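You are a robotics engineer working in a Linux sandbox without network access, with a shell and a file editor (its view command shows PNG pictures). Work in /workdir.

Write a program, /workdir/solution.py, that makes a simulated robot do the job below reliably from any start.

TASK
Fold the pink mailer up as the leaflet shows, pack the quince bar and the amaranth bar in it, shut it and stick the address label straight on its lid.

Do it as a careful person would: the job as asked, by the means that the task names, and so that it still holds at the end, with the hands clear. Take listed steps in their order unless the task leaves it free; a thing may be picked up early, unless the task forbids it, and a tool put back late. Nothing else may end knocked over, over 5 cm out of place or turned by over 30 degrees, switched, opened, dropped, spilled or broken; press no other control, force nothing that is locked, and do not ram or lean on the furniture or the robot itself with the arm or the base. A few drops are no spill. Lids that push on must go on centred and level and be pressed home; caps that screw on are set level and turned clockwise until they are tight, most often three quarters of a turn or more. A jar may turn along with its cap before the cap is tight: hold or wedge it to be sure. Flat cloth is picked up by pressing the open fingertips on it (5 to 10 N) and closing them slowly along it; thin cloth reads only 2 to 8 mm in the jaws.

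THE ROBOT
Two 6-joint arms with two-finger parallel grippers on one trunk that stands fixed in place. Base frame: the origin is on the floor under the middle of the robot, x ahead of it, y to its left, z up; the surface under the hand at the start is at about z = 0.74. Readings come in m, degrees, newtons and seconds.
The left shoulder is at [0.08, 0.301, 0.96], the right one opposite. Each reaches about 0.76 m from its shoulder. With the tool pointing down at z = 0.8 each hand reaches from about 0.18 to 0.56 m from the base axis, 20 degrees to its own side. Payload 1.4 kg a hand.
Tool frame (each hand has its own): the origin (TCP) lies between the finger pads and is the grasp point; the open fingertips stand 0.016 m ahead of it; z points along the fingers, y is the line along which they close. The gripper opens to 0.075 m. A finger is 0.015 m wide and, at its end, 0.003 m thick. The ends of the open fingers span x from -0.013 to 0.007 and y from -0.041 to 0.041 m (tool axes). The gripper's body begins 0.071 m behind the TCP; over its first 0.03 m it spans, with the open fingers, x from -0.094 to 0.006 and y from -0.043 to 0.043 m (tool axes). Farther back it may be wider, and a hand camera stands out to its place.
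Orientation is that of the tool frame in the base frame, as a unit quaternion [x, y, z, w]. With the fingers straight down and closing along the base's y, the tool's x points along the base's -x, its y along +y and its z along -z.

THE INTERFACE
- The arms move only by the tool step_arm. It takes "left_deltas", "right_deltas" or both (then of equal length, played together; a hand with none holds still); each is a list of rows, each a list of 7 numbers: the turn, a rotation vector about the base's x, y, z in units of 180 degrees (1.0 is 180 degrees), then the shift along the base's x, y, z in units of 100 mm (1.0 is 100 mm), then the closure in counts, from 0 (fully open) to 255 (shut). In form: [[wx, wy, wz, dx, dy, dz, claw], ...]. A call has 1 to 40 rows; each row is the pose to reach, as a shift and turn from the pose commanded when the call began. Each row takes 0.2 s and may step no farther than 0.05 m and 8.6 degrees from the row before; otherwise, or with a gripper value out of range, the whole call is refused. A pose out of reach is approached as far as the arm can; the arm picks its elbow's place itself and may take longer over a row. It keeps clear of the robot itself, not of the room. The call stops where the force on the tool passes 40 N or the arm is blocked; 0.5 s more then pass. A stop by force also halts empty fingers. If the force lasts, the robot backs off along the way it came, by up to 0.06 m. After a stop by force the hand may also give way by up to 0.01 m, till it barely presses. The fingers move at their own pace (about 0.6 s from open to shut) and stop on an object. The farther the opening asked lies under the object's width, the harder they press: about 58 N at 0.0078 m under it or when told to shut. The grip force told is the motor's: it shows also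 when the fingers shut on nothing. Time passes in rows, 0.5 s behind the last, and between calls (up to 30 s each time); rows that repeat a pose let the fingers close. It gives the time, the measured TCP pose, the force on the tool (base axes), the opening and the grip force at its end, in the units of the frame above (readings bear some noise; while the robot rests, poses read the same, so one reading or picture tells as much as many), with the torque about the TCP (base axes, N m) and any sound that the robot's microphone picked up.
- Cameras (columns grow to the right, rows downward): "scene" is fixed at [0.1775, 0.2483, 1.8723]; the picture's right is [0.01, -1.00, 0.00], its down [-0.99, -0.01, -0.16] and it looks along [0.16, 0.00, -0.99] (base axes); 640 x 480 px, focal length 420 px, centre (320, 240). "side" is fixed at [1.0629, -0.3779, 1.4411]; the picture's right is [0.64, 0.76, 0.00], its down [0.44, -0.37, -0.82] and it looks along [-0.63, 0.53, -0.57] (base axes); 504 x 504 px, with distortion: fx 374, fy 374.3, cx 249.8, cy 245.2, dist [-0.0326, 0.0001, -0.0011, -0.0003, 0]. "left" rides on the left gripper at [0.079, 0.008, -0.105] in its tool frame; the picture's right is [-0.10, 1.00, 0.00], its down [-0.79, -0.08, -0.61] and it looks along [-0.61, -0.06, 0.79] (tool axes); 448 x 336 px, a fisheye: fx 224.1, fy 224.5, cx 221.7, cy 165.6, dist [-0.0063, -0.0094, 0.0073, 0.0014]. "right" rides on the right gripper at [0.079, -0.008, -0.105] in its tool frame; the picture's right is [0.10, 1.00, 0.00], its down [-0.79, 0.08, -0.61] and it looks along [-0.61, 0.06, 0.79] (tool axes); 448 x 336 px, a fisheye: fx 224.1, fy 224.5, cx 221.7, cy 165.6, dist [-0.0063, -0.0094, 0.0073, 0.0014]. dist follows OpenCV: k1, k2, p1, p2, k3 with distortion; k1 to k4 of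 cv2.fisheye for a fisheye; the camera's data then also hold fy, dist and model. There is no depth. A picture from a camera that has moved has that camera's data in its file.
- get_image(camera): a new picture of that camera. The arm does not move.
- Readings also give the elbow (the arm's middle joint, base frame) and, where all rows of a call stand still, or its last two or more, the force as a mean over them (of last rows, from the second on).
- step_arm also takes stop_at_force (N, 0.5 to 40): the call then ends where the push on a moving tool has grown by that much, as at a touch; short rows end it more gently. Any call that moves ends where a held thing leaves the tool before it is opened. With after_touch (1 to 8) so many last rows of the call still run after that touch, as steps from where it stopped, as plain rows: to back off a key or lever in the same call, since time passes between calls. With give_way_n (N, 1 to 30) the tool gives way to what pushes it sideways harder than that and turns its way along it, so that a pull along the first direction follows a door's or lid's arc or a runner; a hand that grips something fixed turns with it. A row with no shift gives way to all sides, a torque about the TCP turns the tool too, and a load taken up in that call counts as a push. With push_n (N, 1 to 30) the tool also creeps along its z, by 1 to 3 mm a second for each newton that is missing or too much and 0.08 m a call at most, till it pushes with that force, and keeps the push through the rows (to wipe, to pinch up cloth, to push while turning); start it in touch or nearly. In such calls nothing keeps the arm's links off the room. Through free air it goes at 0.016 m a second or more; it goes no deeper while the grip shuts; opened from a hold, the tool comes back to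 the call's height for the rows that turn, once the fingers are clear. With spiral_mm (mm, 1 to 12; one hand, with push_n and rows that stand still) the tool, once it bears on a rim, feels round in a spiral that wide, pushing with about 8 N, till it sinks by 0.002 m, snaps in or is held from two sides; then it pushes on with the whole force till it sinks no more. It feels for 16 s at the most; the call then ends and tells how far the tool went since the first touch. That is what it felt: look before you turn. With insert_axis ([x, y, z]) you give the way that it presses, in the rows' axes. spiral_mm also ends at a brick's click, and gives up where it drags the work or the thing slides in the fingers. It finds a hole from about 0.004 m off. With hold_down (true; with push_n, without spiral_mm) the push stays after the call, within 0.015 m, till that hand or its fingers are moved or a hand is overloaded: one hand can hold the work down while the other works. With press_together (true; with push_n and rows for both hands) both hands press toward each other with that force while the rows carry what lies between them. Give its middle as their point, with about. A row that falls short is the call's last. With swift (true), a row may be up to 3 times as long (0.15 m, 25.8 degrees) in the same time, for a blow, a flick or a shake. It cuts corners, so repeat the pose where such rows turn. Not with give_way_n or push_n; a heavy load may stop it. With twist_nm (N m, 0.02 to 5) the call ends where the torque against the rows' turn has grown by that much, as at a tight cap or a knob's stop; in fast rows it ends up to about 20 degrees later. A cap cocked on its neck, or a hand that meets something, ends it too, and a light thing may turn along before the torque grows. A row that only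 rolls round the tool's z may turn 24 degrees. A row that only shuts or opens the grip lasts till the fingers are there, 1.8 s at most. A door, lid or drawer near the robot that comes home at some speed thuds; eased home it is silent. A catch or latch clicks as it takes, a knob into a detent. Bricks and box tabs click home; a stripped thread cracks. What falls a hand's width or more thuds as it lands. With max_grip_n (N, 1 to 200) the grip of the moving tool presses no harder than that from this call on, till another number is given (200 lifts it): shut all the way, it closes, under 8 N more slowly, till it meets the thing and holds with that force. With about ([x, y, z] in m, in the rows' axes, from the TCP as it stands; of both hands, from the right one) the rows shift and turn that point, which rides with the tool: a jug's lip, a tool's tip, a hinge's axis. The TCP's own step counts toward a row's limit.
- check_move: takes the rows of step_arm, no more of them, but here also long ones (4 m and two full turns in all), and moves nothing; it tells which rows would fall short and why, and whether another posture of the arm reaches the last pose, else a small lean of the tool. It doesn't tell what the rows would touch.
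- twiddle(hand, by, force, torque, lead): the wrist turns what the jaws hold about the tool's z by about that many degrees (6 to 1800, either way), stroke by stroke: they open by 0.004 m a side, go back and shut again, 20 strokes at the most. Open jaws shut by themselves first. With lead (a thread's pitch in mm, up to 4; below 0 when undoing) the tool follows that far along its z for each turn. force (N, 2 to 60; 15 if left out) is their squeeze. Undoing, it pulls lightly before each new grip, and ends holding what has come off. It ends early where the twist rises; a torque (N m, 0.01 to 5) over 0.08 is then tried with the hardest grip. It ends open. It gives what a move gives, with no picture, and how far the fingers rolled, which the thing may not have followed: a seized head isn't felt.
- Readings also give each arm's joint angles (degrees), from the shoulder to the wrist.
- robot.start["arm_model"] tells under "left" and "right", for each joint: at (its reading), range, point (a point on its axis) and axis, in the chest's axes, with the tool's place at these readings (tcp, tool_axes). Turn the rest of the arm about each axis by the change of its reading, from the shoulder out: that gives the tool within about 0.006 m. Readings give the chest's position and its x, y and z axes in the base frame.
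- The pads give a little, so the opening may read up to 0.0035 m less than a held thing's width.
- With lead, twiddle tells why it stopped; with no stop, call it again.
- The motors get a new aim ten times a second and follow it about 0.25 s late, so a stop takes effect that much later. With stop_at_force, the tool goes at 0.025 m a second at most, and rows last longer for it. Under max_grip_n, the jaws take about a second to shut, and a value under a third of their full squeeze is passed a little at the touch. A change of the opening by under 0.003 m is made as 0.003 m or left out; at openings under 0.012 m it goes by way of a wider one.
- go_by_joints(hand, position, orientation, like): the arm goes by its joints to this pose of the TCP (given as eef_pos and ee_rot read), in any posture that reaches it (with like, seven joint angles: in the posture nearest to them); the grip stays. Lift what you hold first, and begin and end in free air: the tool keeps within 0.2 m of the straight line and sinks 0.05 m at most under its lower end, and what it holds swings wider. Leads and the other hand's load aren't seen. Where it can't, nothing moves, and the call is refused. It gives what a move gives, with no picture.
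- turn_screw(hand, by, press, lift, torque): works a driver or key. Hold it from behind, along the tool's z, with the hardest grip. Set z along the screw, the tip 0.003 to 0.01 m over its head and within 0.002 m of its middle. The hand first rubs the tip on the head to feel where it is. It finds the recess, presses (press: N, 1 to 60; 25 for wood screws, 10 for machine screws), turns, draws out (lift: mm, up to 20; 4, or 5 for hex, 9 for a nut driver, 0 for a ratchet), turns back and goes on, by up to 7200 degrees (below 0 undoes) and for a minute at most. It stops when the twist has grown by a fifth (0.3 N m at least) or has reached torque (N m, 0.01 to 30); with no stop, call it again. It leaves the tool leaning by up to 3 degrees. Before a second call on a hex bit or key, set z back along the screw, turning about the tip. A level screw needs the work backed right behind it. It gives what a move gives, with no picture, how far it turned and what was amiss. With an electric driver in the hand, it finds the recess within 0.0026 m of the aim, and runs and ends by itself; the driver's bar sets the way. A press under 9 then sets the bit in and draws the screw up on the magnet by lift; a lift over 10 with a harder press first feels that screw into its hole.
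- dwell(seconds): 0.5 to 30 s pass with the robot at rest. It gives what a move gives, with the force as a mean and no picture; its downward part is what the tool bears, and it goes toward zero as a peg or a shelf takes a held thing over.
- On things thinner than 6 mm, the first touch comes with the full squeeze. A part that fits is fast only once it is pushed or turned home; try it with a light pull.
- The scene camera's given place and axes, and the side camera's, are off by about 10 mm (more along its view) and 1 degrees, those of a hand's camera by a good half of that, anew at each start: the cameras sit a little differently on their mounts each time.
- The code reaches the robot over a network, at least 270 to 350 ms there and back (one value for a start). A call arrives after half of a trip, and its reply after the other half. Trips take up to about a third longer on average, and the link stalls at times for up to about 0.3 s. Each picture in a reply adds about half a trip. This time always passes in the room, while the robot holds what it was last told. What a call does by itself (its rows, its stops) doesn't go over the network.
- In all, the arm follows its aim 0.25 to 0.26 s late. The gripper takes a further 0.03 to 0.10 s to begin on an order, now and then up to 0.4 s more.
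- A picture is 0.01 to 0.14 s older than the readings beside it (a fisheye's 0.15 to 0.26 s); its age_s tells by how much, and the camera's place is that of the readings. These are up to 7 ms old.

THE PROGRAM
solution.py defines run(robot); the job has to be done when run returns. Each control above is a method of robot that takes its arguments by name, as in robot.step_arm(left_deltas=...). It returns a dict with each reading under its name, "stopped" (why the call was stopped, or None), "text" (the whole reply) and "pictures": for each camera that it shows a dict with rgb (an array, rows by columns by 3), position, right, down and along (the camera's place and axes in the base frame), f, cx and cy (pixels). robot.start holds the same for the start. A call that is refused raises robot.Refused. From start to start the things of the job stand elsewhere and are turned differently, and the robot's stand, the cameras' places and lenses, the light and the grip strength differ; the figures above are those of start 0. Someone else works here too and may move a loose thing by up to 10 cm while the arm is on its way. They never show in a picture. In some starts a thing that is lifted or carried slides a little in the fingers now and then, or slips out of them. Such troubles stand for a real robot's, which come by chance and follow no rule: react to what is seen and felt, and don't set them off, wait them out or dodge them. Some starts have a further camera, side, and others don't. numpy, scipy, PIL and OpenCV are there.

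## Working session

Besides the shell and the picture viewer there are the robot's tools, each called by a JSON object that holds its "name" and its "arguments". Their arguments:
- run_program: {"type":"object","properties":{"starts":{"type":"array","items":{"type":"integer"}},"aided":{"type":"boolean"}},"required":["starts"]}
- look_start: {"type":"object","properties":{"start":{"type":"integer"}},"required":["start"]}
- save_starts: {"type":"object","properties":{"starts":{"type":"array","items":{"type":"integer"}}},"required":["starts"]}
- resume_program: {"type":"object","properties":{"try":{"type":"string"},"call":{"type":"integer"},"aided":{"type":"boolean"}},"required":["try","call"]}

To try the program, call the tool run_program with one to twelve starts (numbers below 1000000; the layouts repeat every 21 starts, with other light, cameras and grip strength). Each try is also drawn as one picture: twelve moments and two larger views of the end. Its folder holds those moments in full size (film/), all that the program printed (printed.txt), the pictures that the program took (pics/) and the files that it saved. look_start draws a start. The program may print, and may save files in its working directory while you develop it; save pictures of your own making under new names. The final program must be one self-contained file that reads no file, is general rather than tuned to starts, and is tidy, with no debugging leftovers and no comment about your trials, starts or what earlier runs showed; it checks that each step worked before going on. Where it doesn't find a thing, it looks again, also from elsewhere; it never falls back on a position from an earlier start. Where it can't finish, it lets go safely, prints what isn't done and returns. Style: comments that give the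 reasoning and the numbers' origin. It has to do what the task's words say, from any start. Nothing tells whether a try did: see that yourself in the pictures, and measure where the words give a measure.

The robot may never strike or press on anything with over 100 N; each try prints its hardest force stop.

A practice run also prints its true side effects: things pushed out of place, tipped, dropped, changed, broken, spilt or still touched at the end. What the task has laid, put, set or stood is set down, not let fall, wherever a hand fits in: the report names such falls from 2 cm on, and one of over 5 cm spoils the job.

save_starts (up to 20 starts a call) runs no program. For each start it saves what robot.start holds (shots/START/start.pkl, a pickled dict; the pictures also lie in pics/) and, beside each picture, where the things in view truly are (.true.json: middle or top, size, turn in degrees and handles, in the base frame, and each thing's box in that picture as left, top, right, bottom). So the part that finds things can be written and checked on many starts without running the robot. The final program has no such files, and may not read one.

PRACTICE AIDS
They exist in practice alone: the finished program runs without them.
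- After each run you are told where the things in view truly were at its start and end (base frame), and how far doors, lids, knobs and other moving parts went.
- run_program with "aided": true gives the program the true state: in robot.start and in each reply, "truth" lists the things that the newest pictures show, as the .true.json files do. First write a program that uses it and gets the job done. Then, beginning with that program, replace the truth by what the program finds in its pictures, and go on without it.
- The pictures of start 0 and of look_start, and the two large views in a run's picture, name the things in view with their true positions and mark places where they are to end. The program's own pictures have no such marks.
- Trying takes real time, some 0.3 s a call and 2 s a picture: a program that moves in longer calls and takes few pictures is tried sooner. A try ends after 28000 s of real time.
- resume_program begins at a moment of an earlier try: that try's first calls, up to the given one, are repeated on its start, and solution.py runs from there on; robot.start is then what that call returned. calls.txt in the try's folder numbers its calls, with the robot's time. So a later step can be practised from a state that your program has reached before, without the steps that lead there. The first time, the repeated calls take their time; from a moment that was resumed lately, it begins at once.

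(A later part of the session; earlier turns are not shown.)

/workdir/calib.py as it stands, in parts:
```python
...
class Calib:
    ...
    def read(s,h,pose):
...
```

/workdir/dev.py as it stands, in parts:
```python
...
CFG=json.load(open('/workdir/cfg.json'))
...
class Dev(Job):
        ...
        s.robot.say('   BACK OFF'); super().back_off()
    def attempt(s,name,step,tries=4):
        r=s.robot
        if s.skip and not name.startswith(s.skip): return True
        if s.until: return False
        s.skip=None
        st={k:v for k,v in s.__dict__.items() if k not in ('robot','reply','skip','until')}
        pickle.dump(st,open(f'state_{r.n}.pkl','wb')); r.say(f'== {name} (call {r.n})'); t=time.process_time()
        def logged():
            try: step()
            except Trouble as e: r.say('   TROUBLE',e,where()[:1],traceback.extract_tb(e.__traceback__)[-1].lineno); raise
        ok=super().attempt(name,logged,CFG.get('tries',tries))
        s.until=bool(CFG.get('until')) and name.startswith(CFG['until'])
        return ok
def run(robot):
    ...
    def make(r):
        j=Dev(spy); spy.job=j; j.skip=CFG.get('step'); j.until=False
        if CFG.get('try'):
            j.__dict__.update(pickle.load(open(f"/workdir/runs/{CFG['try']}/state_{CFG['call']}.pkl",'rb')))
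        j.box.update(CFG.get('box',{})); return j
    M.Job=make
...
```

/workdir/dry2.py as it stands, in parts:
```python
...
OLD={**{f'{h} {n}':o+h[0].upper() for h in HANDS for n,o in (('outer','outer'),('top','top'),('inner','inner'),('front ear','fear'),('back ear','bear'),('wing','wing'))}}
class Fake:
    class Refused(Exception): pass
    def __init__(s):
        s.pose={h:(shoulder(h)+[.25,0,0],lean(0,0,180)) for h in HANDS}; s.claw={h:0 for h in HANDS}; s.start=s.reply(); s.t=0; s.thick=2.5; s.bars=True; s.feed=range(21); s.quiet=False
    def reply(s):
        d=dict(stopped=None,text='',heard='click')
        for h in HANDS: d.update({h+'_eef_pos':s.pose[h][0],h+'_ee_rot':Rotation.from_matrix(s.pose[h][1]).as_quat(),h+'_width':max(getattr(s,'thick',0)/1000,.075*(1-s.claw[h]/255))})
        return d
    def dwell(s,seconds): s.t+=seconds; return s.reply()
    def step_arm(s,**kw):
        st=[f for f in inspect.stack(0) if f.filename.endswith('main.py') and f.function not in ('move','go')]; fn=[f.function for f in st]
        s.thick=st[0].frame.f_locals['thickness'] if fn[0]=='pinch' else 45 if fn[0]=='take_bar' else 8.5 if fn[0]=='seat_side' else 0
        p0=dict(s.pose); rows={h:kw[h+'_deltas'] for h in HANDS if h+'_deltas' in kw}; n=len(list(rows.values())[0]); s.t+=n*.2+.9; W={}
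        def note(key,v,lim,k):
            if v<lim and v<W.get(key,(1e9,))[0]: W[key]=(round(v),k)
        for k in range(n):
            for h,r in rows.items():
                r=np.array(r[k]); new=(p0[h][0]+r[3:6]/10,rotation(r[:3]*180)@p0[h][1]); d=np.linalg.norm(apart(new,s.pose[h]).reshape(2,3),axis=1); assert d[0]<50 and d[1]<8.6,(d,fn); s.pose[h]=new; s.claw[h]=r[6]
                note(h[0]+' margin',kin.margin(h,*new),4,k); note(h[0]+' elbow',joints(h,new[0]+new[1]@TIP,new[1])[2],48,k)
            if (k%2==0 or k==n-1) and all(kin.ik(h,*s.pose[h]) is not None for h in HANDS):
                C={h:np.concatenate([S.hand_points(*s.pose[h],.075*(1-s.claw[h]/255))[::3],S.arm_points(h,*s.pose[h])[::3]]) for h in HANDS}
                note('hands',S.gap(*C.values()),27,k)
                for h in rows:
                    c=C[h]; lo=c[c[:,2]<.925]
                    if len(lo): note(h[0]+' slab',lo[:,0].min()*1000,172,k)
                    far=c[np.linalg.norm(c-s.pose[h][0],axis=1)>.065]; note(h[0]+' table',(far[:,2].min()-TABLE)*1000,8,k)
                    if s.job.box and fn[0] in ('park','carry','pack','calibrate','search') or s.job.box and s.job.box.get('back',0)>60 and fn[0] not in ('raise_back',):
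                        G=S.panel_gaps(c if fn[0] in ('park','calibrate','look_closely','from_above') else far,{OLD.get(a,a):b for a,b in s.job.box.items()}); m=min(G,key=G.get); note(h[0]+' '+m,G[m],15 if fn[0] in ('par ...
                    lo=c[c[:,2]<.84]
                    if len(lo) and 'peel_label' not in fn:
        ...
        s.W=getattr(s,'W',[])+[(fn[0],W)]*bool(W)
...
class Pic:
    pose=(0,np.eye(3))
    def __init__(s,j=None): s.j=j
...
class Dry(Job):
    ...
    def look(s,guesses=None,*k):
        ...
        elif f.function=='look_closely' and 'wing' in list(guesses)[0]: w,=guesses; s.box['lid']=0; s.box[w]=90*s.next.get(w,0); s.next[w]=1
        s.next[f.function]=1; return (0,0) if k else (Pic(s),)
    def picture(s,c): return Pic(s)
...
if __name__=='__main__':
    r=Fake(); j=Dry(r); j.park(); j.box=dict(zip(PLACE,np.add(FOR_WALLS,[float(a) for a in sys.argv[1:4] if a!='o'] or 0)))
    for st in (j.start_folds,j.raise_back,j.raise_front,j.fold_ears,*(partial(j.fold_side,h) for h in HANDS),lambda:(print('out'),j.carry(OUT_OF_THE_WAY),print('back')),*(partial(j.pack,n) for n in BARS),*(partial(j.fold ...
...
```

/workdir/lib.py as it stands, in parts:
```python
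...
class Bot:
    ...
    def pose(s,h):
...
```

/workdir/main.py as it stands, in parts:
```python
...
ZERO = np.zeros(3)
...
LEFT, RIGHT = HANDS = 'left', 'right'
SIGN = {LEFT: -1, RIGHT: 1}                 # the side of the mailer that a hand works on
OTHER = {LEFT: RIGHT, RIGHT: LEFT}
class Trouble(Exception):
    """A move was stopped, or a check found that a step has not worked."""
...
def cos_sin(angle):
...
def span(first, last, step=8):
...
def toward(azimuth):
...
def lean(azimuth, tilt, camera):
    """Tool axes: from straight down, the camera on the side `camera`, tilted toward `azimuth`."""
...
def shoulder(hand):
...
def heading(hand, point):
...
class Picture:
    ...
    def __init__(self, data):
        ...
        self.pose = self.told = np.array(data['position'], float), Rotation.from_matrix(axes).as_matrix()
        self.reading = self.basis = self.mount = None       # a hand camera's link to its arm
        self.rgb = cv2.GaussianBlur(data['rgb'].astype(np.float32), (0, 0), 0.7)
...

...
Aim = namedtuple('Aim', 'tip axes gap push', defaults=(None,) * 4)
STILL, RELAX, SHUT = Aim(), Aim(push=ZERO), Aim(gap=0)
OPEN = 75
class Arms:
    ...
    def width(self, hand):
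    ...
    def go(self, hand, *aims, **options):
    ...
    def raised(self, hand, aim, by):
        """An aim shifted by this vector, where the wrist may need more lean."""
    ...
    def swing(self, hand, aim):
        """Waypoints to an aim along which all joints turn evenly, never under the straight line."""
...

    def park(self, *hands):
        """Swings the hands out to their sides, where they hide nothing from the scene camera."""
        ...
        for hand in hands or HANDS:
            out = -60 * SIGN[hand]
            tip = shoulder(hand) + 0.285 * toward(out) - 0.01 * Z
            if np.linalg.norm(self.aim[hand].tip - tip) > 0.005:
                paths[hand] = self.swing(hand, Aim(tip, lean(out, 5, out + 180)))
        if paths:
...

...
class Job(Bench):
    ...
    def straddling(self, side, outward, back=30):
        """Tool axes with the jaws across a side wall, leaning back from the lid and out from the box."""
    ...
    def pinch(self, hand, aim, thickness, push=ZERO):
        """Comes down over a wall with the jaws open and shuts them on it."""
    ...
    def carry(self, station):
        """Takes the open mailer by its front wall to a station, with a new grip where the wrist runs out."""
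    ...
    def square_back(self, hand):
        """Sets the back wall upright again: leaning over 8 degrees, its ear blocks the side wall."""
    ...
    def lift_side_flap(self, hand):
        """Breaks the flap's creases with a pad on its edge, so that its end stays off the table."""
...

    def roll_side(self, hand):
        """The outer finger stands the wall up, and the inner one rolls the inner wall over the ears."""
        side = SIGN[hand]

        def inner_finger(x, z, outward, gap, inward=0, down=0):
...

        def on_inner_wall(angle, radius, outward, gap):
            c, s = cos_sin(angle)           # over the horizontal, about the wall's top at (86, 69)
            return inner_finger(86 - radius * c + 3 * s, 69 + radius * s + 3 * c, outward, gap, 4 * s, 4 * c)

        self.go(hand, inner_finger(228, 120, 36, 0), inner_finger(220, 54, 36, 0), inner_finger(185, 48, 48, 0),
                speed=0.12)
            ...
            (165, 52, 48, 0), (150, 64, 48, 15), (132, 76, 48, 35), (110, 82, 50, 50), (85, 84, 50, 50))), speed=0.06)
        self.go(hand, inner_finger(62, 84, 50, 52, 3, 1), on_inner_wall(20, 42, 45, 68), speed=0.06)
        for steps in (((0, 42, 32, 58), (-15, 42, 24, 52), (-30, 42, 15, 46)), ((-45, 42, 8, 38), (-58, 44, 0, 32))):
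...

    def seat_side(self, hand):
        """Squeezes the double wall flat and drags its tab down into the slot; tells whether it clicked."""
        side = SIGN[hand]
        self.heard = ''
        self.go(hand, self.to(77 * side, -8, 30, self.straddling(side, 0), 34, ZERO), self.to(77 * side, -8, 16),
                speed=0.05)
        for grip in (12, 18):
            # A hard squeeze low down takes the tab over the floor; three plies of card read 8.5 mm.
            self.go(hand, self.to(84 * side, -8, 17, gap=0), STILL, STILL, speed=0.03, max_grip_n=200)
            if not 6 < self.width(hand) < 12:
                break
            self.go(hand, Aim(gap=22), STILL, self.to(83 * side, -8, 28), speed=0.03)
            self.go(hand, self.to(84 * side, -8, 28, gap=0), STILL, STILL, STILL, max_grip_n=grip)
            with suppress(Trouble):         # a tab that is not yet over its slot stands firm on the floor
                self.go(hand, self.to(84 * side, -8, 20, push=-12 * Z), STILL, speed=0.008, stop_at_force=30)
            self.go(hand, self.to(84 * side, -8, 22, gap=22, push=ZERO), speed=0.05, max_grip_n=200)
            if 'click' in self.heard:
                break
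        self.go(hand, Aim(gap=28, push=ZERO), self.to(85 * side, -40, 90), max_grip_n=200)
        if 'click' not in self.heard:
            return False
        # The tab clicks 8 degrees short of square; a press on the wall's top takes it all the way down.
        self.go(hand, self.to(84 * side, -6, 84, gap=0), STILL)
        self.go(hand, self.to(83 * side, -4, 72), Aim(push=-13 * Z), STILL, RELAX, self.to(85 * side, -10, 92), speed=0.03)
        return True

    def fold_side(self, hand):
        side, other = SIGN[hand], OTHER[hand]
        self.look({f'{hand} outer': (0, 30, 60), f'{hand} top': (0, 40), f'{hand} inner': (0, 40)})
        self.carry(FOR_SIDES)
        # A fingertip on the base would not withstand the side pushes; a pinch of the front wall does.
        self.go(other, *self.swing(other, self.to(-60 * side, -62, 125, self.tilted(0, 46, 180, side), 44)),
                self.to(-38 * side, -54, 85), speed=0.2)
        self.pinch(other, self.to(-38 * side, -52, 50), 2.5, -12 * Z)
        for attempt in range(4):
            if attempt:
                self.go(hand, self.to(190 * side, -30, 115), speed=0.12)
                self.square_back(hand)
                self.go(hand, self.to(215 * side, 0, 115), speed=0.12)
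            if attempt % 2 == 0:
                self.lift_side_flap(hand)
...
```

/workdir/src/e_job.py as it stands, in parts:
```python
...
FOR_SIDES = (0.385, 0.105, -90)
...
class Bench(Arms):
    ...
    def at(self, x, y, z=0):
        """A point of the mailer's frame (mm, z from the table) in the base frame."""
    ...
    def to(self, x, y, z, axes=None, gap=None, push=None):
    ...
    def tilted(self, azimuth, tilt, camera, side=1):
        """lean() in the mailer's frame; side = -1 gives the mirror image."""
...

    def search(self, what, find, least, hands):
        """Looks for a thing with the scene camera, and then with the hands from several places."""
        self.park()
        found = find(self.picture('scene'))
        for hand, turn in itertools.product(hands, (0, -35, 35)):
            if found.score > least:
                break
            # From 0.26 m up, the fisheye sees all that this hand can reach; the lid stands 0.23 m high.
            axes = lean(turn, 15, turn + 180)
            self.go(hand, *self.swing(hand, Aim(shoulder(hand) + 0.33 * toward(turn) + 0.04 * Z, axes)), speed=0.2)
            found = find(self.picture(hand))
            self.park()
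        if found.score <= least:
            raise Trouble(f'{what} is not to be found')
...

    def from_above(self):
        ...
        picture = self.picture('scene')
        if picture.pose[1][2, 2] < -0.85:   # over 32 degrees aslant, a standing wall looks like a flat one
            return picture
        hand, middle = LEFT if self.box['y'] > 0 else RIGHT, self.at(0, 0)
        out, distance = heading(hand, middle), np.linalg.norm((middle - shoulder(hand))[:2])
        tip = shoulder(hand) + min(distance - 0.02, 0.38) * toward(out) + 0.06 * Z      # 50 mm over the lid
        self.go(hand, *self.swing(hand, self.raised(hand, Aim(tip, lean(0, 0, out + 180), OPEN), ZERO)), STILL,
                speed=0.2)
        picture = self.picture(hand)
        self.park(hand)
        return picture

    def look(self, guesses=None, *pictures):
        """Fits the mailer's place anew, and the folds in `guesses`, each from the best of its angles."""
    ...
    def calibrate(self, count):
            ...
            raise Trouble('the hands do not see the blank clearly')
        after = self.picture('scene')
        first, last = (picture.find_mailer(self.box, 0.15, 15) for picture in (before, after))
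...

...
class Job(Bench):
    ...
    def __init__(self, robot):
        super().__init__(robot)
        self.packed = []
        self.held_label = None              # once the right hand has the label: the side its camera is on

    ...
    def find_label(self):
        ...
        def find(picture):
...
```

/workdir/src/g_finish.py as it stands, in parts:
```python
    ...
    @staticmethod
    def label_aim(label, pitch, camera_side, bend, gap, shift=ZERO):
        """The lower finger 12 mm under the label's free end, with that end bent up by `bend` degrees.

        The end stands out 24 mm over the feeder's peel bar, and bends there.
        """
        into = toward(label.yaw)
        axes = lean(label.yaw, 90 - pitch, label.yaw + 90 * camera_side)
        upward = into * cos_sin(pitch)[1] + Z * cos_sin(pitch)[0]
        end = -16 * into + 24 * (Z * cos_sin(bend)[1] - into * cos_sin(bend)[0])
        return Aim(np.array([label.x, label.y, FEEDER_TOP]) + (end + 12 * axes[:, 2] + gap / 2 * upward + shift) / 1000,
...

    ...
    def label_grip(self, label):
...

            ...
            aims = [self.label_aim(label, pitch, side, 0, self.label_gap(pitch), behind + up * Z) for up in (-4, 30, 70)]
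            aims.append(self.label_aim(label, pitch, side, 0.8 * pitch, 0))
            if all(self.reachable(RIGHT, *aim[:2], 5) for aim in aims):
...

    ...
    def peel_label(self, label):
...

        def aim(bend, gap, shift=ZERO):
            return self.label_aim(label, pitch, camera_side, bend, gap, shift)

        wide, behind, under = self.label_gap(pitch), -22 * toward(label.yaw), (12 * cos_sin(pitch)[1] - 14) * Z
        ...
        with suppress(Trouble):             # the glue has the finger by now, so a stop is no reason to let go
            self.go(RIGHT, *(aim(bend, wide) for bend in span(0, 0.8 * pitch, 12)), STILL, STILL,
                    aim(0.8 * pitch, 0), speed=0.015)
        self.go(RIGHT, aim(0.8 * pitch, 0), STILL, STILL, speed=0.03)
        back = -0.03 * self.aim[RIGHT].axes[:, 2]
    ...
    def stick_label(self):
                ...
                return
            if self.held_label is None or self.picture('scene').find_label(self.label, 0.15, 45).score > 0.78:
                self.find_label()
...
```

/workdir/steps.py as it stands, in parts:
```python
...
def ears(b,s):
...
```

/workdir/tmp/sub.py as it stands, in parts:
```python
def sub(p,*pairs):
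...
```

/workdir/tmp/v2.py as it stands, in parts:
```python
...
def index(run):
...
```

```bash
cd /workdir/tmp; python - <<'E'
from sub import sub
s=open('/workdir/src/f_fold.py').read()
a=s.index('    def seat_side(self, hand):')
new='''    def seat_side(self, hand):
        """Squeezes the double wall flat and drags its tab down into the slot, where it clicks."""
        side = SIGN[hand]
        self.go(hand, self.to(77 * side, -8, 30, self.straddling(side, 0), 34, ZERO), speed=0.05)
        for grip in (12, 18, 15):
            self.heard = ''
            # A tab that is not yet over its slot stands firm and stops the arm; the wall may also slip.
            with suppress(Trouble):
                # A hard squeeze low down takes the tab over the floor; three plies of card read 8.5 mm.
                self.go(hand, self.to(77 * side, -8, 16), self.to(84 * side, -8, 17, gap=0), STILL, STILL,
                        speed=0.03, max_grip_n=200)
                if not 6 < self.width(hand) < 12:
                    break
                self.go(hand, Aim(gap=22), STILL, self.to(83 * side, -8, 28), speed=0.03)
                self.go(hand, self.to(84 * side, -8, 28, gap=0), STILL, STILL, STILL, max_grip_n=grip)
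                self.go(hand, self.to(84 * side, -8, 20, push=-12 * Z), STILL, speed=0.008, stop_at_force=30)
            if 'click' in self.heard:
                self.seated.append(hand)
            self.go(hand, self.to(84 * side, -8, 22, gap=24, push=ZERO), speed=0.05, max_grip_n=200)
            if hand in self.seated:
                break
        self.go(hand, Aim(gap=28, push=ZERO), self.to(85 * side, -40, 90), max_grip_n=200)
        if hand not in self.seated:
            raise Trouble(f'the tab of the {hand} wall has not clicked home')

    def fold_side(self, hand):
        side, other = SIGN[hand], OTHER[hand]
        folds = {f'{hand} outer': (0, 30, 55, 90), f'{hand} top': (0, 40, 85), f'{hand} inner': (0, 50, 95)}
        self.look(folds | {'back': (82,)})
        outer, *others = (self.box[fold] for fold in folds)
        self.carry(FOR_SIDES)
        # A fingertip on the base would not withstand the side pushes; a pinch of the front wall does.
        self.go(other, *self.swing(other, self.to(-60 * side, -62, 125, self.tilted(0, 46, 180, side), 44)),
                self.to(-38 * side, -54, 85), speed=0.2)
        self.pinch(other, self.to(-38 * side, -52, 50), 2.5, -12 * Z)
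        if outer > 75 or hand in self.seated:       # the wall stands only if it is rolled in
            self.go(hand, *self.swing(hand, self.to(85 * side, -25, 115, self.straddling(side, 0), 44)),
                    self.to(80 * side, -14, 85), speed=0.15)
        elif outer < 15 or outer + sum(others) < 40:
            self.lift_side_flap(hand)
            self.roll_side(hand)
        else:                                       # it has sprung out again
            self.go(hand, *self.swing(hand, self.to(190 * side, -30, 115, self.straddling(side, 30), 0)), speed=0.2)
            self.square_back(hand)
            self.go(hand, self.to(215 * side, 0, 115), speed=0.12)
            self.roll_side(hand, 5)
        if hand not in self.seated:
            self.seat_side(hand)
        self.box.update(dict.fromkeys((*folds, f'{hand} front ear', f'{hand} back ear'), 90), front=89, back=89)
        # The tab clicks 8 degrees short of square; a press on the wall's top takes it all the way down.
        self.go(hand, self.to(84 * side, -6, 84, gap=0), STILL)
        self.go(hand, self.to(83 * side, -4, 72), Aim(push=-13 * Z), STILL, RELAX, self.to(85 * side, -10, 92),
                speed=0.03)
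        self.go(hand, self.to(130 * side, -40, 130), self.to(190 * side, -35, 140, self.straddling(side, 15, 15)),
                speed=0.15)
        self.go(other, RELAX, Aim(gap=36), STILL, self.to(-38 * side, -54, 85), self.to(-90 * side, -62, 125),
                self.to(-180 * side, -50, 140, self.tilted(0, 20, 180, side)), speed=0.15)
        self.park()

'''
open('/workdir/src/f_fold.py','w').write(s[:a]+new)
sub('f_fold.py',("""    def roll_side(self, hand):
        \"\"\"The outer finger stands the wall up, and the inner one rolls the inner wall over the ears.\"\"\"
""","""    def roll_side(self, hand, standing_push=0):
        \"\"\"The outer finger stands the wall up, and the inner one rolls the inner wall over the ears.

        A flap that is curled already needs a push to stand, or its inner wall comes down on the ears.
        \"\"\"
"""),
("""            return inner_finger(86 - radius * c + 3 * s, 69 + radius * s + 3 * c, outward, gap, 4 * s, 4 * c)
""","""            return inner_finger(86 - radius * c + 3 * s, 69 + radius * s + 3 * c, outward, gap,
                                4 * s + standing_push * (angle > -20), 4 * c)
"""),
("inner_finger(62, 84, 50, 52, 3, 1), on_inner_wall(20, 42, 45, 68), speed=0.06)","inner_finger(62, 84, 50, 52, 3 + standing_push, 1), on_inner_wall(20, 42, 45, 68), speed=0.06)"))
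sub('e_job.py',("""        self.packed = []
""","""        self.seated, self.packed = [], []   # the side walls that have clicked home, and the bars in the box
"""),("tries=4","tries=6"),
("""        self.park()
        found = find(self.picture('scene'))
        for hand, turn in itertools.product(hands, (0, -35, 35)):
            if found.score > least:
                break
            # From 0.26 m up, the fisheye sees all that this hand can reach; the lid stands 0.23 m high.
            axes = lean(turn, 15, turn + 180)
            self.go(hand, *self.swing(hand, Aim(shoulder(hand) + 0.33 * toward(turn) + 0.04 * Z, axes)), speed=0.2)
            found = find(self.picture(hand))
            self.park()
""","""        found = find(self.overview())
        for turn, (radius, tilt), hand in itertools.product((0, -35, 35), ((0.33, 15), (0.25, 0)), hands):
            if found.score > least:
                break
            found = find(self.from_hand(hand, turn, radius, tilt))
"""),
("""    def search(self, what, find, least, hands):
""","""    def overview(self):
        \"\"\"The scene camera's picture with the hands parked; an arm in its way turns to the rear meanwhile.\"\"\"
        self.park()
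        picture = self.picture('scene')
        if picture.aslant:
            self.park(LEFT if picture.pose[0][1] > 0 else RIGHT, out=115)
            picture = self.picture('scene')
            self.park()
        return picture

    def from_hand(self, hand, turn, radius, tilt=0):
        \"\"\"A picture from 0.28 m over the table (the lid stands 0.23 m high), so far out from the shoulder.\"\"\"
        view = Aim(shoulder(hand) + radius * toward(turn), lean(turn, tilt, turn + 180), OPEN)
        self.go(hand, *self.swing(hand, self.raised(hand, view, 0.06 * Z)), STILL, speed=0.2)
        picture = self.picture(hand)
        self.park(hand)
        return picture

    def search(self, what, find, least, hands):
"""),
("""        if picture.pose[1][2, 2] < -0.85:   # over 32 degrees aslant, a standing wall looks like a flat one
            return picture
        hand, middle = LEFT if self.box['y'] > 0 else RIGHT, self.at(0, 0)
        out, distance = heading(hand, middle), np.linalg.norm((middle - shoulder(hand))[:2])
        tip = shoulder(hand) + min(distance - 0.02, 0.38) * toward(out) + 0.06 * Z      # 50 mm over the lid
        self.go(hand, *self.swing(hand, self.raised(hand, Aim(tip, lean(0, 0, out + 180), OPEN), ZERO)), STILL,
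                speed=0.2)
        picture = self.picture(hand)
        self.park(hand)
        return picture
""","""        if not picture.aslant:
            return picture
        hand, middle = LEFT if self.box['y'] > 0 else RIGHT, self.at(0, 0)
        distance = np.linalg.norm((middle - shoulder(hand))[:2])
        return self.from_hand(hand, heading(hand, middle), min(distance - 0.05, 0.36))
"""),
("""        self.park()
        before = self.picture('scene')
""","""        before = self.overview()
"""),("after = self.picture('scene')","after = self.overview()"))
sub('c_vision.py',("""        self.reading = self.basis""","""        self.aslant = axes[2, 2] > -0.85                    # over 32 degrees: standing and flat walls look alike
        self.reading = self.basis"""))
sub('d_arms.py',("def park(self, *hands):","def park(self, *hands, out=60):"),
("""            out = -60 * SIGN[hand]
            tip = shoulder(hand) + 0.285 * toward(out) - 0.01 * Z
""","""            turn = -out * SIGN[hand]
            tip = shoulder(hand) + 0.285 * toward(turn) - 0.01 * Z
"""),("Aim(tip, lean(out, 5, out + 180))","Aim(tip, lean(turn, 5, turn + 180))"))
sub('g_finish.py',("or self.picture('scene').find_label(","or self.overview().find_label("),
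("""    def label_aim(label, pitch, camera_side, bend, gap, shift=ZERO):
        \"\"\"The lower finger 12 mm under the label's free end, with that end bent up by `bend` degrees.

        The end stands out 24 mm over the feeder's peel bar, and bends there.
        \"\"\"
""","""    def label_aim(label, pitch, camera_side, rise, gap, shift=ZERO):
        \"\"\"The lower finger 12 mm under the label's free end, with that end lifted by `rise` mm.

        The end stands out 24 mm over the feeder; lifted, it swings about a point some 45 mm in.
        \"\"\"
"""),
("end = -16 * into + 24 * (Z * cos_sin(bend)[1] - into * cos_sin(bend)[0])","end = (rise ** 2 / 90 - 40) * into + rise * Z"),
("self.label_aim(label, pitch, side, 0.8 * pitch, 0)","self.label_aim(label, pitch, side, pitch / 3.2, 0)"),
("""        def aim(bend, gap, shift=ZERO):
            return self.label_aim(label, pitch, camera_side, bend, gap, shift)
""","""        def aim(rise, gap, shift=ZERO):
            return self.label_aim(label, pitch, camera_side, rise, gap, shift)
"""),
("""*(aim(bend, wide) for bend in span(0, 0.8 * pitch, 12)), STILL, STILL,
                    aim(0.8 * pitch, 0), speed=0.015)""","""aim(0, wide), aim(pitch / 3.2, wide), STILL, STILL, aim(pitch / 3.2, 0), speed=0.015)"""),
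("aim(0.8 * pitch, 0), STILL, STILL, speed=0.03)","aim(pitch / 3.2, 0), STILL, STILL, speed=0.03)"))
E
cd ..; ./mk.sh; sed -i "s/    pose=(0,np.eye(3))/    pose=(np.array([0,-1,1]),np.eye(3)); aslant='o' in sys.argv/" dry2.py; sed -i 's/def attempt(s,name,step,tries=4)/def attempt(s,name,step,tries=6)/' dev.py
python - <<'E'
s=open('/workdir/dry2.py').read()
s=s.replace("        s.next[f.function]=1;","        if f.function=='fold_side': s.box.update(zip(guesses,(*FOLD,82)))\n        s.next[f.function]=1;").replace("class Fake:","FOLD=(52,50,60) if 'r' in sys.argv else (90,70,107) if 's' in sys.argv else (0,0,0)\nclass Fake:").replace("if a!='o'","if a not in 'ors'").replace("'from_above'","'from_hand'")
open('/workdir/dry2.py','w').write(s)
s=open('/workdir/dev.py').read()
s=s.replace("        j.box.update(CFG.get('box',{}))","        j.box.update(CFG.get('box',{}))")
open('/workdir/dev.py','w').write(s)
E
python dry2.py o r | grep -E 'from_h|park|label|time|rror|side' | cut -c1-160; python dry2.py s | grep -E 'time|rror|side' | cut -c1-160; python - <<'E'
import sys; sys.path.insert(0,'/workdir')
import dry2 as D
from main import *
j=D.Dry(D.Fake()); j.park()
for h in HANDS:
    for turn in (0,-35,35):
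        for r,t in ((.33,15),(.25,0)): j.from_hand(h,turn,r,t)
    j.park(h,out=115); j.park()
E
```

```text
  seat_side:1521 {'l innerL': (4, 5)} 6
  seat_side:1524 {'l innerL': (2, 0)} 4
  seat_side:1521 {'r innerR': (0, 4)} 6
  seat_side:1524 {'r innerR': (-1, 0)} 4
time 1341.6000000000006
  seat_side:1521 {'r topR': (3, 5)} 6
time 1035.399999999999
```

```bash
cd /workdir; cat cfg.json; cat mk.sh; wc -l src/*.py main.py; cat wrapper.py; ls runs | tail -8
```

```text
{}
#!/bin/sh
cd /workdir && cat src/[a-g]_*.py > main.py
   183 src/a_geometry.py
    92 src/b_mailer.py
   271 src/c_vision.py
   254 src/d_arms.py
   407 src/e_job.py
   357 src/f_fold.py
   329 src/g_finish.py
  1893 main.py
  3786 total
"""development wrapper"""
import sys, os, pickle, inspect, importlib, time, traceback
sys.path.insert(0,'/workdir')
import numpy as np, cv2
import main as M; importlib.reload(M)
import dev; importlib.reload(dev)
def run(robot): dev.run(robot)
108_start38
108_start41
112_start21
112_start27
112_start31
112_start32
112_start41
112_start57
```

```bash
cd /workdir; cat src/e_job.py
```

```text
# ----------------------------------------------------------------------------------------- the job

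# The mailer's stations (x, y, yaw). At each, the hands reach the flaps in hand from both sides within
# their joints' ranges, and stay off the robot's chest and the label feeder on the right.
FOR_WALLS = (0.385, 0.08, 0)
FOR_SIDES = (0.385, 0.105, -90)
FOR_PACKING = (0.41, 0.08, -38)
FOR_LID = (0.4, 0.07, -81)
OUT_OF_THE_WAY = (0.43, -0.03, -60)

# The blank turns about the middle of its smallest enclosing circle (radius 245 mm). It is slid by two
# fingertips that press on it, at spots well inside its outline.
HUB = np.array([0, 0.045, 0])
SPOTS = np.vstack([block(span(-66, 66, 23), span(-92, 200, 23)), block((-140, -115, 115, 140), (-30, 0, 30))])

# Left of y = 0.385 the bars are clear of the turning blank and of the hands that fold it. Their places
# there begin at both ends of the reach, so that the first bar leaves room for the second.
ASIDE = 0.385
BAR_PLACES = [(x / 100, y) for x in (53, 40, 54, 38, 51, 42, 36, 34, 32, 49, 44, 46) for y in (0.47, 0.45, 0.43, 0.5)]
LID_TOP = 71.5


class Bench(Arms):
    """Finds the things, and keeps track of the mailer."""

    def __init__(self, robot):
        super().__init__(robot)
        self.box = {}
        self.table = self.label = None

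    def at(self, x, y, z=0):
        """A point of the mailer's frame (mm, z from the table) in the base frame."""
        origin, axes = box_pose(self.box)
        return origin + axes @ (x, y, z) / 1000

    def on_box(self, point):
        origin, axes = box_pose(self.box)
        return (point - origin) @ axes * 1000

    def along(self, x, y, z=0):
        return box_pose(self.box)[1] @ (x, y, z)

    def to(self, x, y, z, axes=None, gap=None, push=None):
        return Aim(self.at(x, y, z), axes, gap, push)

    def tilted(self, azimuth, tilt, camera, side=1):
        """lean() in the mailer's frame; side = -1 gives the mirror image."""
        if side < 0:
            azimuth, camera = 180 - azimuth, 180 - camera
        return lean(self.box['yaw'] + azimuth, tilt, self.box['yaw'] + camera)

    def inside_table(self, point):
        return cv2.pointPolygonTest(self.table, (point[0] * 1000, point[1] * 1000), True) / 1000

    def off_feeder(self, tip, axes):
        """Whether a hand at this pose keeps 15 mm from the label and its feeder (144 x 120 mm in all)."""
        origin, turn = standing(*self.label[:3])
        x, y, z = ((np.vstack([BULK, ZERO]) @ axes.T + tip - origin) @ turn).T
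        return not np.any((abs(x - 0.032) < 0.087) & (abs(y) < 0.075) & (z < FEEDER_TOP - TABLE + 0.015))

    def on_table(self, station):
        """The station, moved out if need be: the front wall, 52 mm off its middle, gets pressed down."""
        edge = 0.5 - self.inside_table((0.5, station[1]))
        return max(station[0], edge + 0.062), *station[1:]

    def place(self):
        return np.array([self.box[key] for key in PLACE])

    def off_station(self, station):
        x, y, yaw = self.place() - station
        return np.hypot(x, y) > 0.012 or abs(wrap(yaw)) > 5

    def overview(self):
        """The scene camera's picture with the hands parked; an arm in its way turns to the rear meanwhile."""
        self.park()
        picture = self.picture('scene')
        if picture.aslant:
            self.park(LEFT if picture.pose[0][1] > 0 else RIGHT, out=115)
            picture = self.picture('scene')
            self.park()
        return picture

    def from_hand(self, hand, turn, radius, tilt=0):
        """A picture from 0.28 m over the table (the lid stands 0.23 m high), so far out from the shoulder."""
        view = Aim(shoulder(hand) + radius * toward(turn), lean(turn, tilt, turn + 180), OPEN)
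        self.go(hand, *self.swing(hand, self.raised(hand, view, 0.06 * Z)), STILL, speed=0.2)
        picture = self.picture(hand)
        self.park(hand)
        return picture

    def search(self, what, find, least, hands):
        """Looks for a thing with the scene camera, and then with the hands from several places."""
        found = find(self.overview())
        for turn, (radius, tilt), hand in itertools.product((0, -35, 35), ((0.33, 15), (0.25, 0)), hands):
            if found.score > least:
                break
            found = find(self.from_hand(hand, turn, radius, tilt))
        if found.score <= least:
            raise Trouble(f'{what} is not to be found')
        return found

    def from_above(self):
        """A picture of the mailer from above: the scene camera's if that hangs overhead, else a hand's."""
        picture = self.picture('scene')
        if not picture.aslant:
            return picture
        hand, middle = LEFT if self.box['y'] > 0 else RIGHT, self.at(0, 0)
        distance = np.linalg.norm((middle - shoulder(hand))[:2])
        return self.from_hand(hand, heading(hand, middle), min(distance - 0.05, 0.36))

    def look(self, guesses=None, *pictures):
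        """Fits the mailer's place anew, and the folds in `guesses`, each from the best of its angles."""
        guesses, pictures = guesses or {}, pictures or [self.from_above()]
        for picture in pictures:
            picture.mind_table(self.table)

        def misfit(state):
            return np.mean([picture.misfit(state) for picture in pictures])

        def fit(state):
            states = ({**state, 'base': 0, **dict(zip(guesses, angles))}
                      for angles in itertools.product(*guesses.values()))
            state = min(states, key=misfit)
            # A fold that the outline hardly shows can run astray; the guess then stands.
            fitted, placed = (fit_mailer(pictures, state, free) for free in (PLACE + tuple(guesses), PLACE))
            return fitted if misfit(fitted) < misfit(placed) + 0.005 else placed

        state = fit(fit(self.box))          # the second round picks its guesses at the right place
        if misfit(state) > 0.1:             # it has been pushed, or someone has moved it
            found = pictures[0].find_mailer(self.box, 0.15, 45)
            state = min(state, fit({**self.box, **dict(zip(PLACE, found))}), key=misfit)
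        self.box = state

    def look_closely(self, hand, view, guesses):
        """Fits folds that the scene camera sees edge on, in a picture that this hand takes at the aim `view`."""
        place = self.place()
        self.go(hand, *self.swing(hand, view), STILL, speed=0.2)
        self.look(guesses, self.picture(hand))
        self.box.update(zip(PLACE, place))
        self.park()

    def look_again(self):
        """With the hands at the mailer, makes sure that nobody has moved it while they came."""
        before = self.place()
        self.look({}, self.picture('scene'))
        if self.off_station(before):
            raise Trouble('the mailer has been moved')
        self.box.update(zip(PLACE, before))

    def view_poses(self, hand, count, seed):
        """Varied poses, like those of the work, from which this hand's camera sees the blank's middle."""
        random, poses = np.random.default_rng(seed), []
        for _ in range(4000):
            middle = self.at(*random.uniform((-50, -10), (50, 90)))
            out = heading(hand, middle)
            roll = np.linspace(-90, 90, count)[len(poses)]
            axes = lean(out + random.uniform(-100, 100), random.uniform(5, 48), out + 180 + roll)
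            # The fingertips then lie in the picture's middle, and the blank's middle 20 degrees above.
            sight = axes @ (-0.31, 0, 0.95)
            tip = middle - sight * random.uniform(0.24, 0.3) + axes @ (-0.078, 0, 0.121)
            if sight[2] < -0.65 and tip[2] > FEEDER_TOP + 0.035 and tip[0] < 0.55 and self.reachable(hand, tip, axes):
                poses.append(Aim(tip, axes, OPEN))
                if len(poses) == count:
                    break
        return poses

    def calibrate(self, count):
        """Adds `count` views of the flat blank from each hand to the calibration."""
        before = self.overview()
        views = [self.calibration.view('scene', before, self.box)]
        for hand in HANDS:
            for aim in self.view_poses(hand, count, len(self.calibration.views)):
                self.go(hand, *self.swing(hand, aim), STILL, speed=0.2)
                views.append(self.calibration.view(hand, self.picture(hand), self.box))
            self.go(hand, self.shifted(hand, 0.03 * Z), speed=0.2)
            self.park()
        views = [view for view in views if view]
        if any(sum(view.camera == hand for view in views) < 3 for hand in HANDS):
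            raise Trouble('the hands do not see the blank clearly')
        after = self.overview()
        first, last = (picture.find_mailer(self.box, 0.15, 15) for picture in (before, after))
        if np.hypot(first.x - last.x, first.y - last.y) > 0.005 or abs(wrap(first.yaw - last.yaw)) > 1.5:
            raise Trouble('the blank was moved while the hands were viewing it')
        self.box = self.calibration.add(views, self.box)
        after.pose = self.calibration.camera_pose(after, self.calibration.errors['scene'])
        self.table = after.find_table()

    def back_off(self):
        """From wherever a step broke off: lets go, draws the fingers straight back and parks."""
        paths = {hand: [RELAX, Aim(gap=min(self.width(hand) + 12, OPEN)), STILL] for hand in HANDS}
        self.move(paths, max_grip_n=200)
        for hand in HANDS:
            way = [self.aim[hand]]
            while way[-1].tip[2] < TABLE + 0.14:
                way.append(self.raised(hand, way[-1], 0.008 * Z - 0.008 * way[-1].axes[:, 2] * (len(way) < 6)))
            for _ in range(10):             # out to the side, clear of the lid, as far as the wrist can follow
                aim = self.raised(hand, way[-1], -0.01 * SIGN[hand] * Y)
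                if SIGN[hand] * aim.tip[1] > -0.25 and self.reachable(hand, *aim[:2], 2):
                    way.append(aim)
            self.go(hand, *way)
        self.park()
        for hand in HANDS:
            self.settle(hand)


class Job(Bench):
    """The steps. Each begins with the hands parked and a fresh look, so that it can be tried again."""

    def __init__(self, robot):
        super().__init__(robot)
        self.seated, self.packed = [], []   # the side walls that have clicked home, and the bars in the box
        self.held_label = None              # once the right hand has the label: the side its camera is on

    def attempt(self, name, step, tries=6):
        """Runs a step, backing off and starting it over after any trouble; tells whether it got done."""
        for _ in range(tries):
            try:
                step()
                return True
            except Trouble as trouble:
                print(f'Trouble while trying to {name}: {trouble}')
            for _ in range(3):
                try:
                    self.back_off()
                    break
                except Trouble as trouble:
                    print(f'Trouble while backing off: {trouble}')
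        return False

    # ------------------------------------------------------------------------------- getting ready

    def survey(self):
        self.find_blank()
        self.calibrate(5)
        self.find_label()

    def find_blank(self):
        found = self.search('the blank', lambda picture: picture.find_mailer(
            {'x': 0.45, 'y': 0, 'yaw': 0}, 0.35, 180), 0.5, HANDS)
        self.box = dict(zip(PLACE, found))

    def find_label(self):
        self.label = self.search(
            'the label', lambda picture: picture.find_label((0.45, -0.3, 0), 0.35, 180), 0.78, [RIGHT])

    def find_bar(self, name):
        def find(picture):
            picture.shown *= picture.tabletop(self.table)       # the room around has the same colours
            return picture.find_bar(name, (0.45, 0.25), 0.45)

        return self.search(f'the {name}', find, 0.5, [LEFT])

    def bar_grip(self, bar, for_packing):
        """Tool axes that take a bar across its width, as upright as the reach allows, or None.

        Only a lean of 12 degrees along the bar fits between the mailer's walls.
        """
        tip = np.array([bar.x, bar.y, TABLE + 0.006])
        leans = [(0, 12)] if for_packing else itertools.product((0, 7, -7), (12, 22, 0, 32, -12, 42, -22))
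        ends = sorted((bar.yaw, bar.yaw + 180), key=lambda end: abs(wrap(end - heading(LEFT, tip))))
        for (across, tilt), end in itertools.product(leans, ends):
            axes = rotation(toward(end) * across) @ lean(end, tilt, end + 180)
            if all(self.reachable(LEFT, tip + Z * up, axes, 6) for up in (0, 0.08)):
                return axes
        return None

    def rake_in(self, bar):
        """Draws a bar that lies beyond the grip's reach 8 cm nearer, with the shut fingers behind it."""
        out = heading(LEFT, np.array(bar[:2]))
        behind = np.array([bar.x, bar.y, TABLE + 0.01]) + 0.062 * toward(out)
        axes = next((axes for axes in (lean(out, tilt, out + 180) for tilt in range(20, 60, 5))
                     if self.reachable(LEFT, behind + 0.04 * Z, axes, 3)), None)
        if axes is None:
            raise Trouble('a bar lies out of reach')
        self.go(LEFT, *self.swing(LEFT, Aim(behind + 0.04 * Z, axes, 0)), speed=0.2)
        self.go(LEFT, Aim(behind), Aim(behind - 0.11 * toward(out)), Aim(behind - 0.09 * toward(out) + 0.08 * Z),
                speed=0.06)

    def take_bar(self, name, bar, for_packing):
        """Grips a bar; gives the bar's yaw as the hand's camera saw it just before."""
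        for _ in range(4):
            axes = self.bar_grip(bar, for_packing)
            if axes is None:
                raise Trouble(f'the {name} lies where the hand cannot take it')
            tip = np.array([bar.x, bar.y, TABLE + 0.006])
            self.go(LEFT, *self.swing(LEFT, Aim(tip + 0.08 * Z, axes, OPEN)), STILL, speed=0.2)
            seen = self.picture(LEFT).find_bar(name, bar, 0.14)
            if seen.score < 0.4:
                raise Trouble(f'the {name} is no longer where it was')
            turn = wrap(2 * (seen.yaw - bar.yaw)) / 2
            settled = np.hypot(seen.x - bar.x, seen.y - bar.y) < 0.015 and abs(turn) < 6
            bar = seen
            if settled:
                break
        tip = np.array([bar.x, bar.y, TABLE + max(0.006, lowest(axes, OPEN) + 0.003)])
        self.go(LEFT, Aim(tip + 0.03 * Z, rotation(Z * turn) @ axes), Aim(tip), speed=0.07)
        self.go(LEFT, SHUT, STILL, STILL, STILL, max_grip_n=18)
        if not 41 < self.width(LEFT) < 50:
            raise Trouble(f'the jaws have not closed on the {name}')
        return bar

    def free_place(self, bar, held, others):
        """Where the hand that holds this bar at the aim `held` can lay it aside, and take it again."""
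        for yaw, (x, y), end in itertools.product((0, 20, -20), BAR_PLACES, (0, 180)):
            there = Aim(np.array([x, y, held.tip[2]]), rotation(Z * (yaw + end - bar.yaw)) @ held.axes)
            roll = joints(LEFT, *there[:2])[5] - joints(LEFT, *held[:2])[5]
            if (self.inside_table((x, y)) > 0.028 and abs(roll) < 130 and self.reachable(LEFT, *there[:2], 6)
                    and all(np.hypot(x - other.x, y - other.y) > 0.108 for other in others)
                    and self.lies_aside(Found(x + 0.01, y - 0.015, yaw, 1), ASIDE)):
                return there
        raise Trouble('there is no free place for a bar')

    def lies_aside(self, bar, limit):
        nearest = bar.y - np.abs(cos_sin(bar.yaw)) @ (0.023, 0.043)
        return nearest > limit and self.bar_grip(bar, True) is not None

    def set_aside(self, name, limit=ASIDE):
        """Leaves a bar left of y = limit, and so that it can be taken for packing."""
        for _ in range(5):
            bar = self.find_bar(name)
            if self.lies_aside(bar, limit):
                return bar
            if self.bar_grip(bar, False) is None:
                self.rake_in(bar)
                continue
            others = [self.find_bar(other) for other in BARS if other != name and other not in self.packed]
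            bar = self.take_bar(name, bar, False)
            place, axes = self.free_place(bar, self.aim[LEFT], others)[:2]
            # 32 mm clears the other bar, and is no height to fall from.
            self.go(LEFT, self.shifted(LEFT, 0.032 * Z), speed=0.06)
            self.go(LEFT, *self.swing(LEFT, Aim(place + 0.032 * Z, axes)), Aim(place + 0.008 * Z), speed=0.12)
            self.go(LEFT, Aim(place), Aim(gap=66), STILL, Aim(place + 0.08 * Z), speed=0.06, max_grip_n=200)
        raise Trouble(f'the {name} does not stay where it is put')

    def clear_table(self):
        for name in sorted(BARS, key=lambda name: -self.find_bar(name).y):
            self.set_aside(name)

    @cache
    def poking(self, hand, x, y):
        """The most upright tool axes for fingertips on the table at this place, or None."""
        point = np.array([x, y, TABLE])
        # The camera may have to dodge the feeder or the chest.
        for roll in (0, 25, -25, 50, -50) if self.inside_table(point) > 0.022 else ():
            axes = self.leaning(hand, point + 0.02 * Z, lean(0, 0, heading(hand, point) + 180 + roll), 10)
            if axes is not None and axes[2, 2] < -0.86 and self.off_feeder(point, axes):
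                return axes
        return None

    def blank_way(self, station):
        """The blank's places on its way: it turns only near the station, clear of feeder, bars and robot."""
        first = np.array([*self.at(*HUB * 1000)[:2], self.box['yaw']])
        turn = wrap(station[2] - first[2])
        last = np.array([*compose(standing(*station), (HUB, np.eye(3)))[0][:2], first[2] + turn])
        corners = [first, last + (0.015, -0.01, -turn), last + (0.015, -0.01, 0), last]
        if abs(turn) < 15:
            del corners[1:3]
        hubs = [hub for a, b in zip(corners, corners[1:])
                for hub in np.linspace(a, b, int(max(abs(b - a) / (0.012, 0.012, 4))) + 2)[1:]]
        return [(*(hub[:2] - (rotation(Z * hub[2]) @ HUB)[:2]), hub[2]) for hub in [first, *hubs]]

    def plan_stroke(self, way):
        """Each hand's aims on the blank, from the pair of spots that gets farthest along the way."""
        tips = np.array([SPOTS @ axes.T + origin for origin, axes in (standing(*place) for place in way)])
        cells = np.round(tips[..., :2] / 0.02) * 0.02
        axes = {hand: [[self.poking(hand, *cell) for cell in row] for row in cells] for hand in HANDS}
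        left, right = (np.array([[0 if a is None else -a[2, 2] for a in row] for row in axes[hand]]) for hand in HANDS)
        upright = left[:, :, None] * right[:, None, :]
        # Side by side, the hands need 0.19 m. Of equal pairs, the wider and more upright one is best.
        width = tips[:, :, None, 1] - tips[:, None, :, 1]
        # One finger may slip on the card, so neither may go so far that it alone drags the blank off the table.
        room = self.inside_table(self.at(*HUB * 1000)) - 0.035
        safe = tips[0, :, 0] - tips[..., 0] < max(room, 0.02)
        possible = np.cumprod((upright > 0) & (width > 0.19) & safe[:, :, None] & safe[:, None, :], axis=0)
        pair = np.unravel_index((possible * (upright + 0.3 * np.minimum(width, 0.26))).sum(0).argmax(), width.shape[1:])
        count = possible[:, pair[0], pair[1]].sum()
        if count < 2:
            raise Trouble('the hands cannot reach the blank')
        return {hand: [Aim(tips[k, spot] + Z * (CARD / 1000 + lowest(axes[hand][k][spot])), axes[hand][k][spot], 0)
                       for k in range(count)] for hand, spot in zip(HANDS, pair)}

    def bring_blank(self):
        """Slides and turns the flat blank to its first station, and calibrates there more finely."""
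        station = self.on_table(FOR_WALLS)
        for _ in range(25):
            self.find_blank()
            self.look()
            if not self.off_station(station):
                return self.calibrate(8)
            aims = self.plan_stroke(self.blank_way(station)[:15])
            self.move({hand: self.swing(hand, self.raised(hand, first, 0.1 * Z)) + [Aim(first.tip + 0.01 * Z, first.axes)]
                       for hand, (first, *_) in aims.items()}, speed=0.2)
            self.look_again()
            self.move({hand: [aims[hand][0], Aim(push=-10 * Z), STILL] for hand in HANDS}, speed=0.015)
            strokes = {}
            for hand, stroke in aims.items():
                # The stroke keeps the height at which the card was felt. The card lags some 20 mm behind.
                felt, last = Z * (self.tip(hand) - stroke[0].tip), stroke[-1]
                onward = (last.tip - stroke[-5:][0].tip) * (1, 1, 0)
                onward *= 0.019 / max(np.linalg.norm(onward), 0.012)
                strokes[hand] = [Aim(aim.tip + felt, aim.axes, push=-8 * Z) for aim in stroke] + [
                    Aim(last.tip + felt + onward), RELAX, Aim(last.tip + felt + onward + 0.006 * Z)]
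            with suppress(Trouble):         # the next look shows how far a stroke has got
                self.move(strokes, speed=0.065)
            self.move({hand: [self.raised(hand, self.aim[hand], 0.1 * Z)] for hand in HANDS}, speed=0.15)
        raise Trouble('the blank does not come to its station')
```

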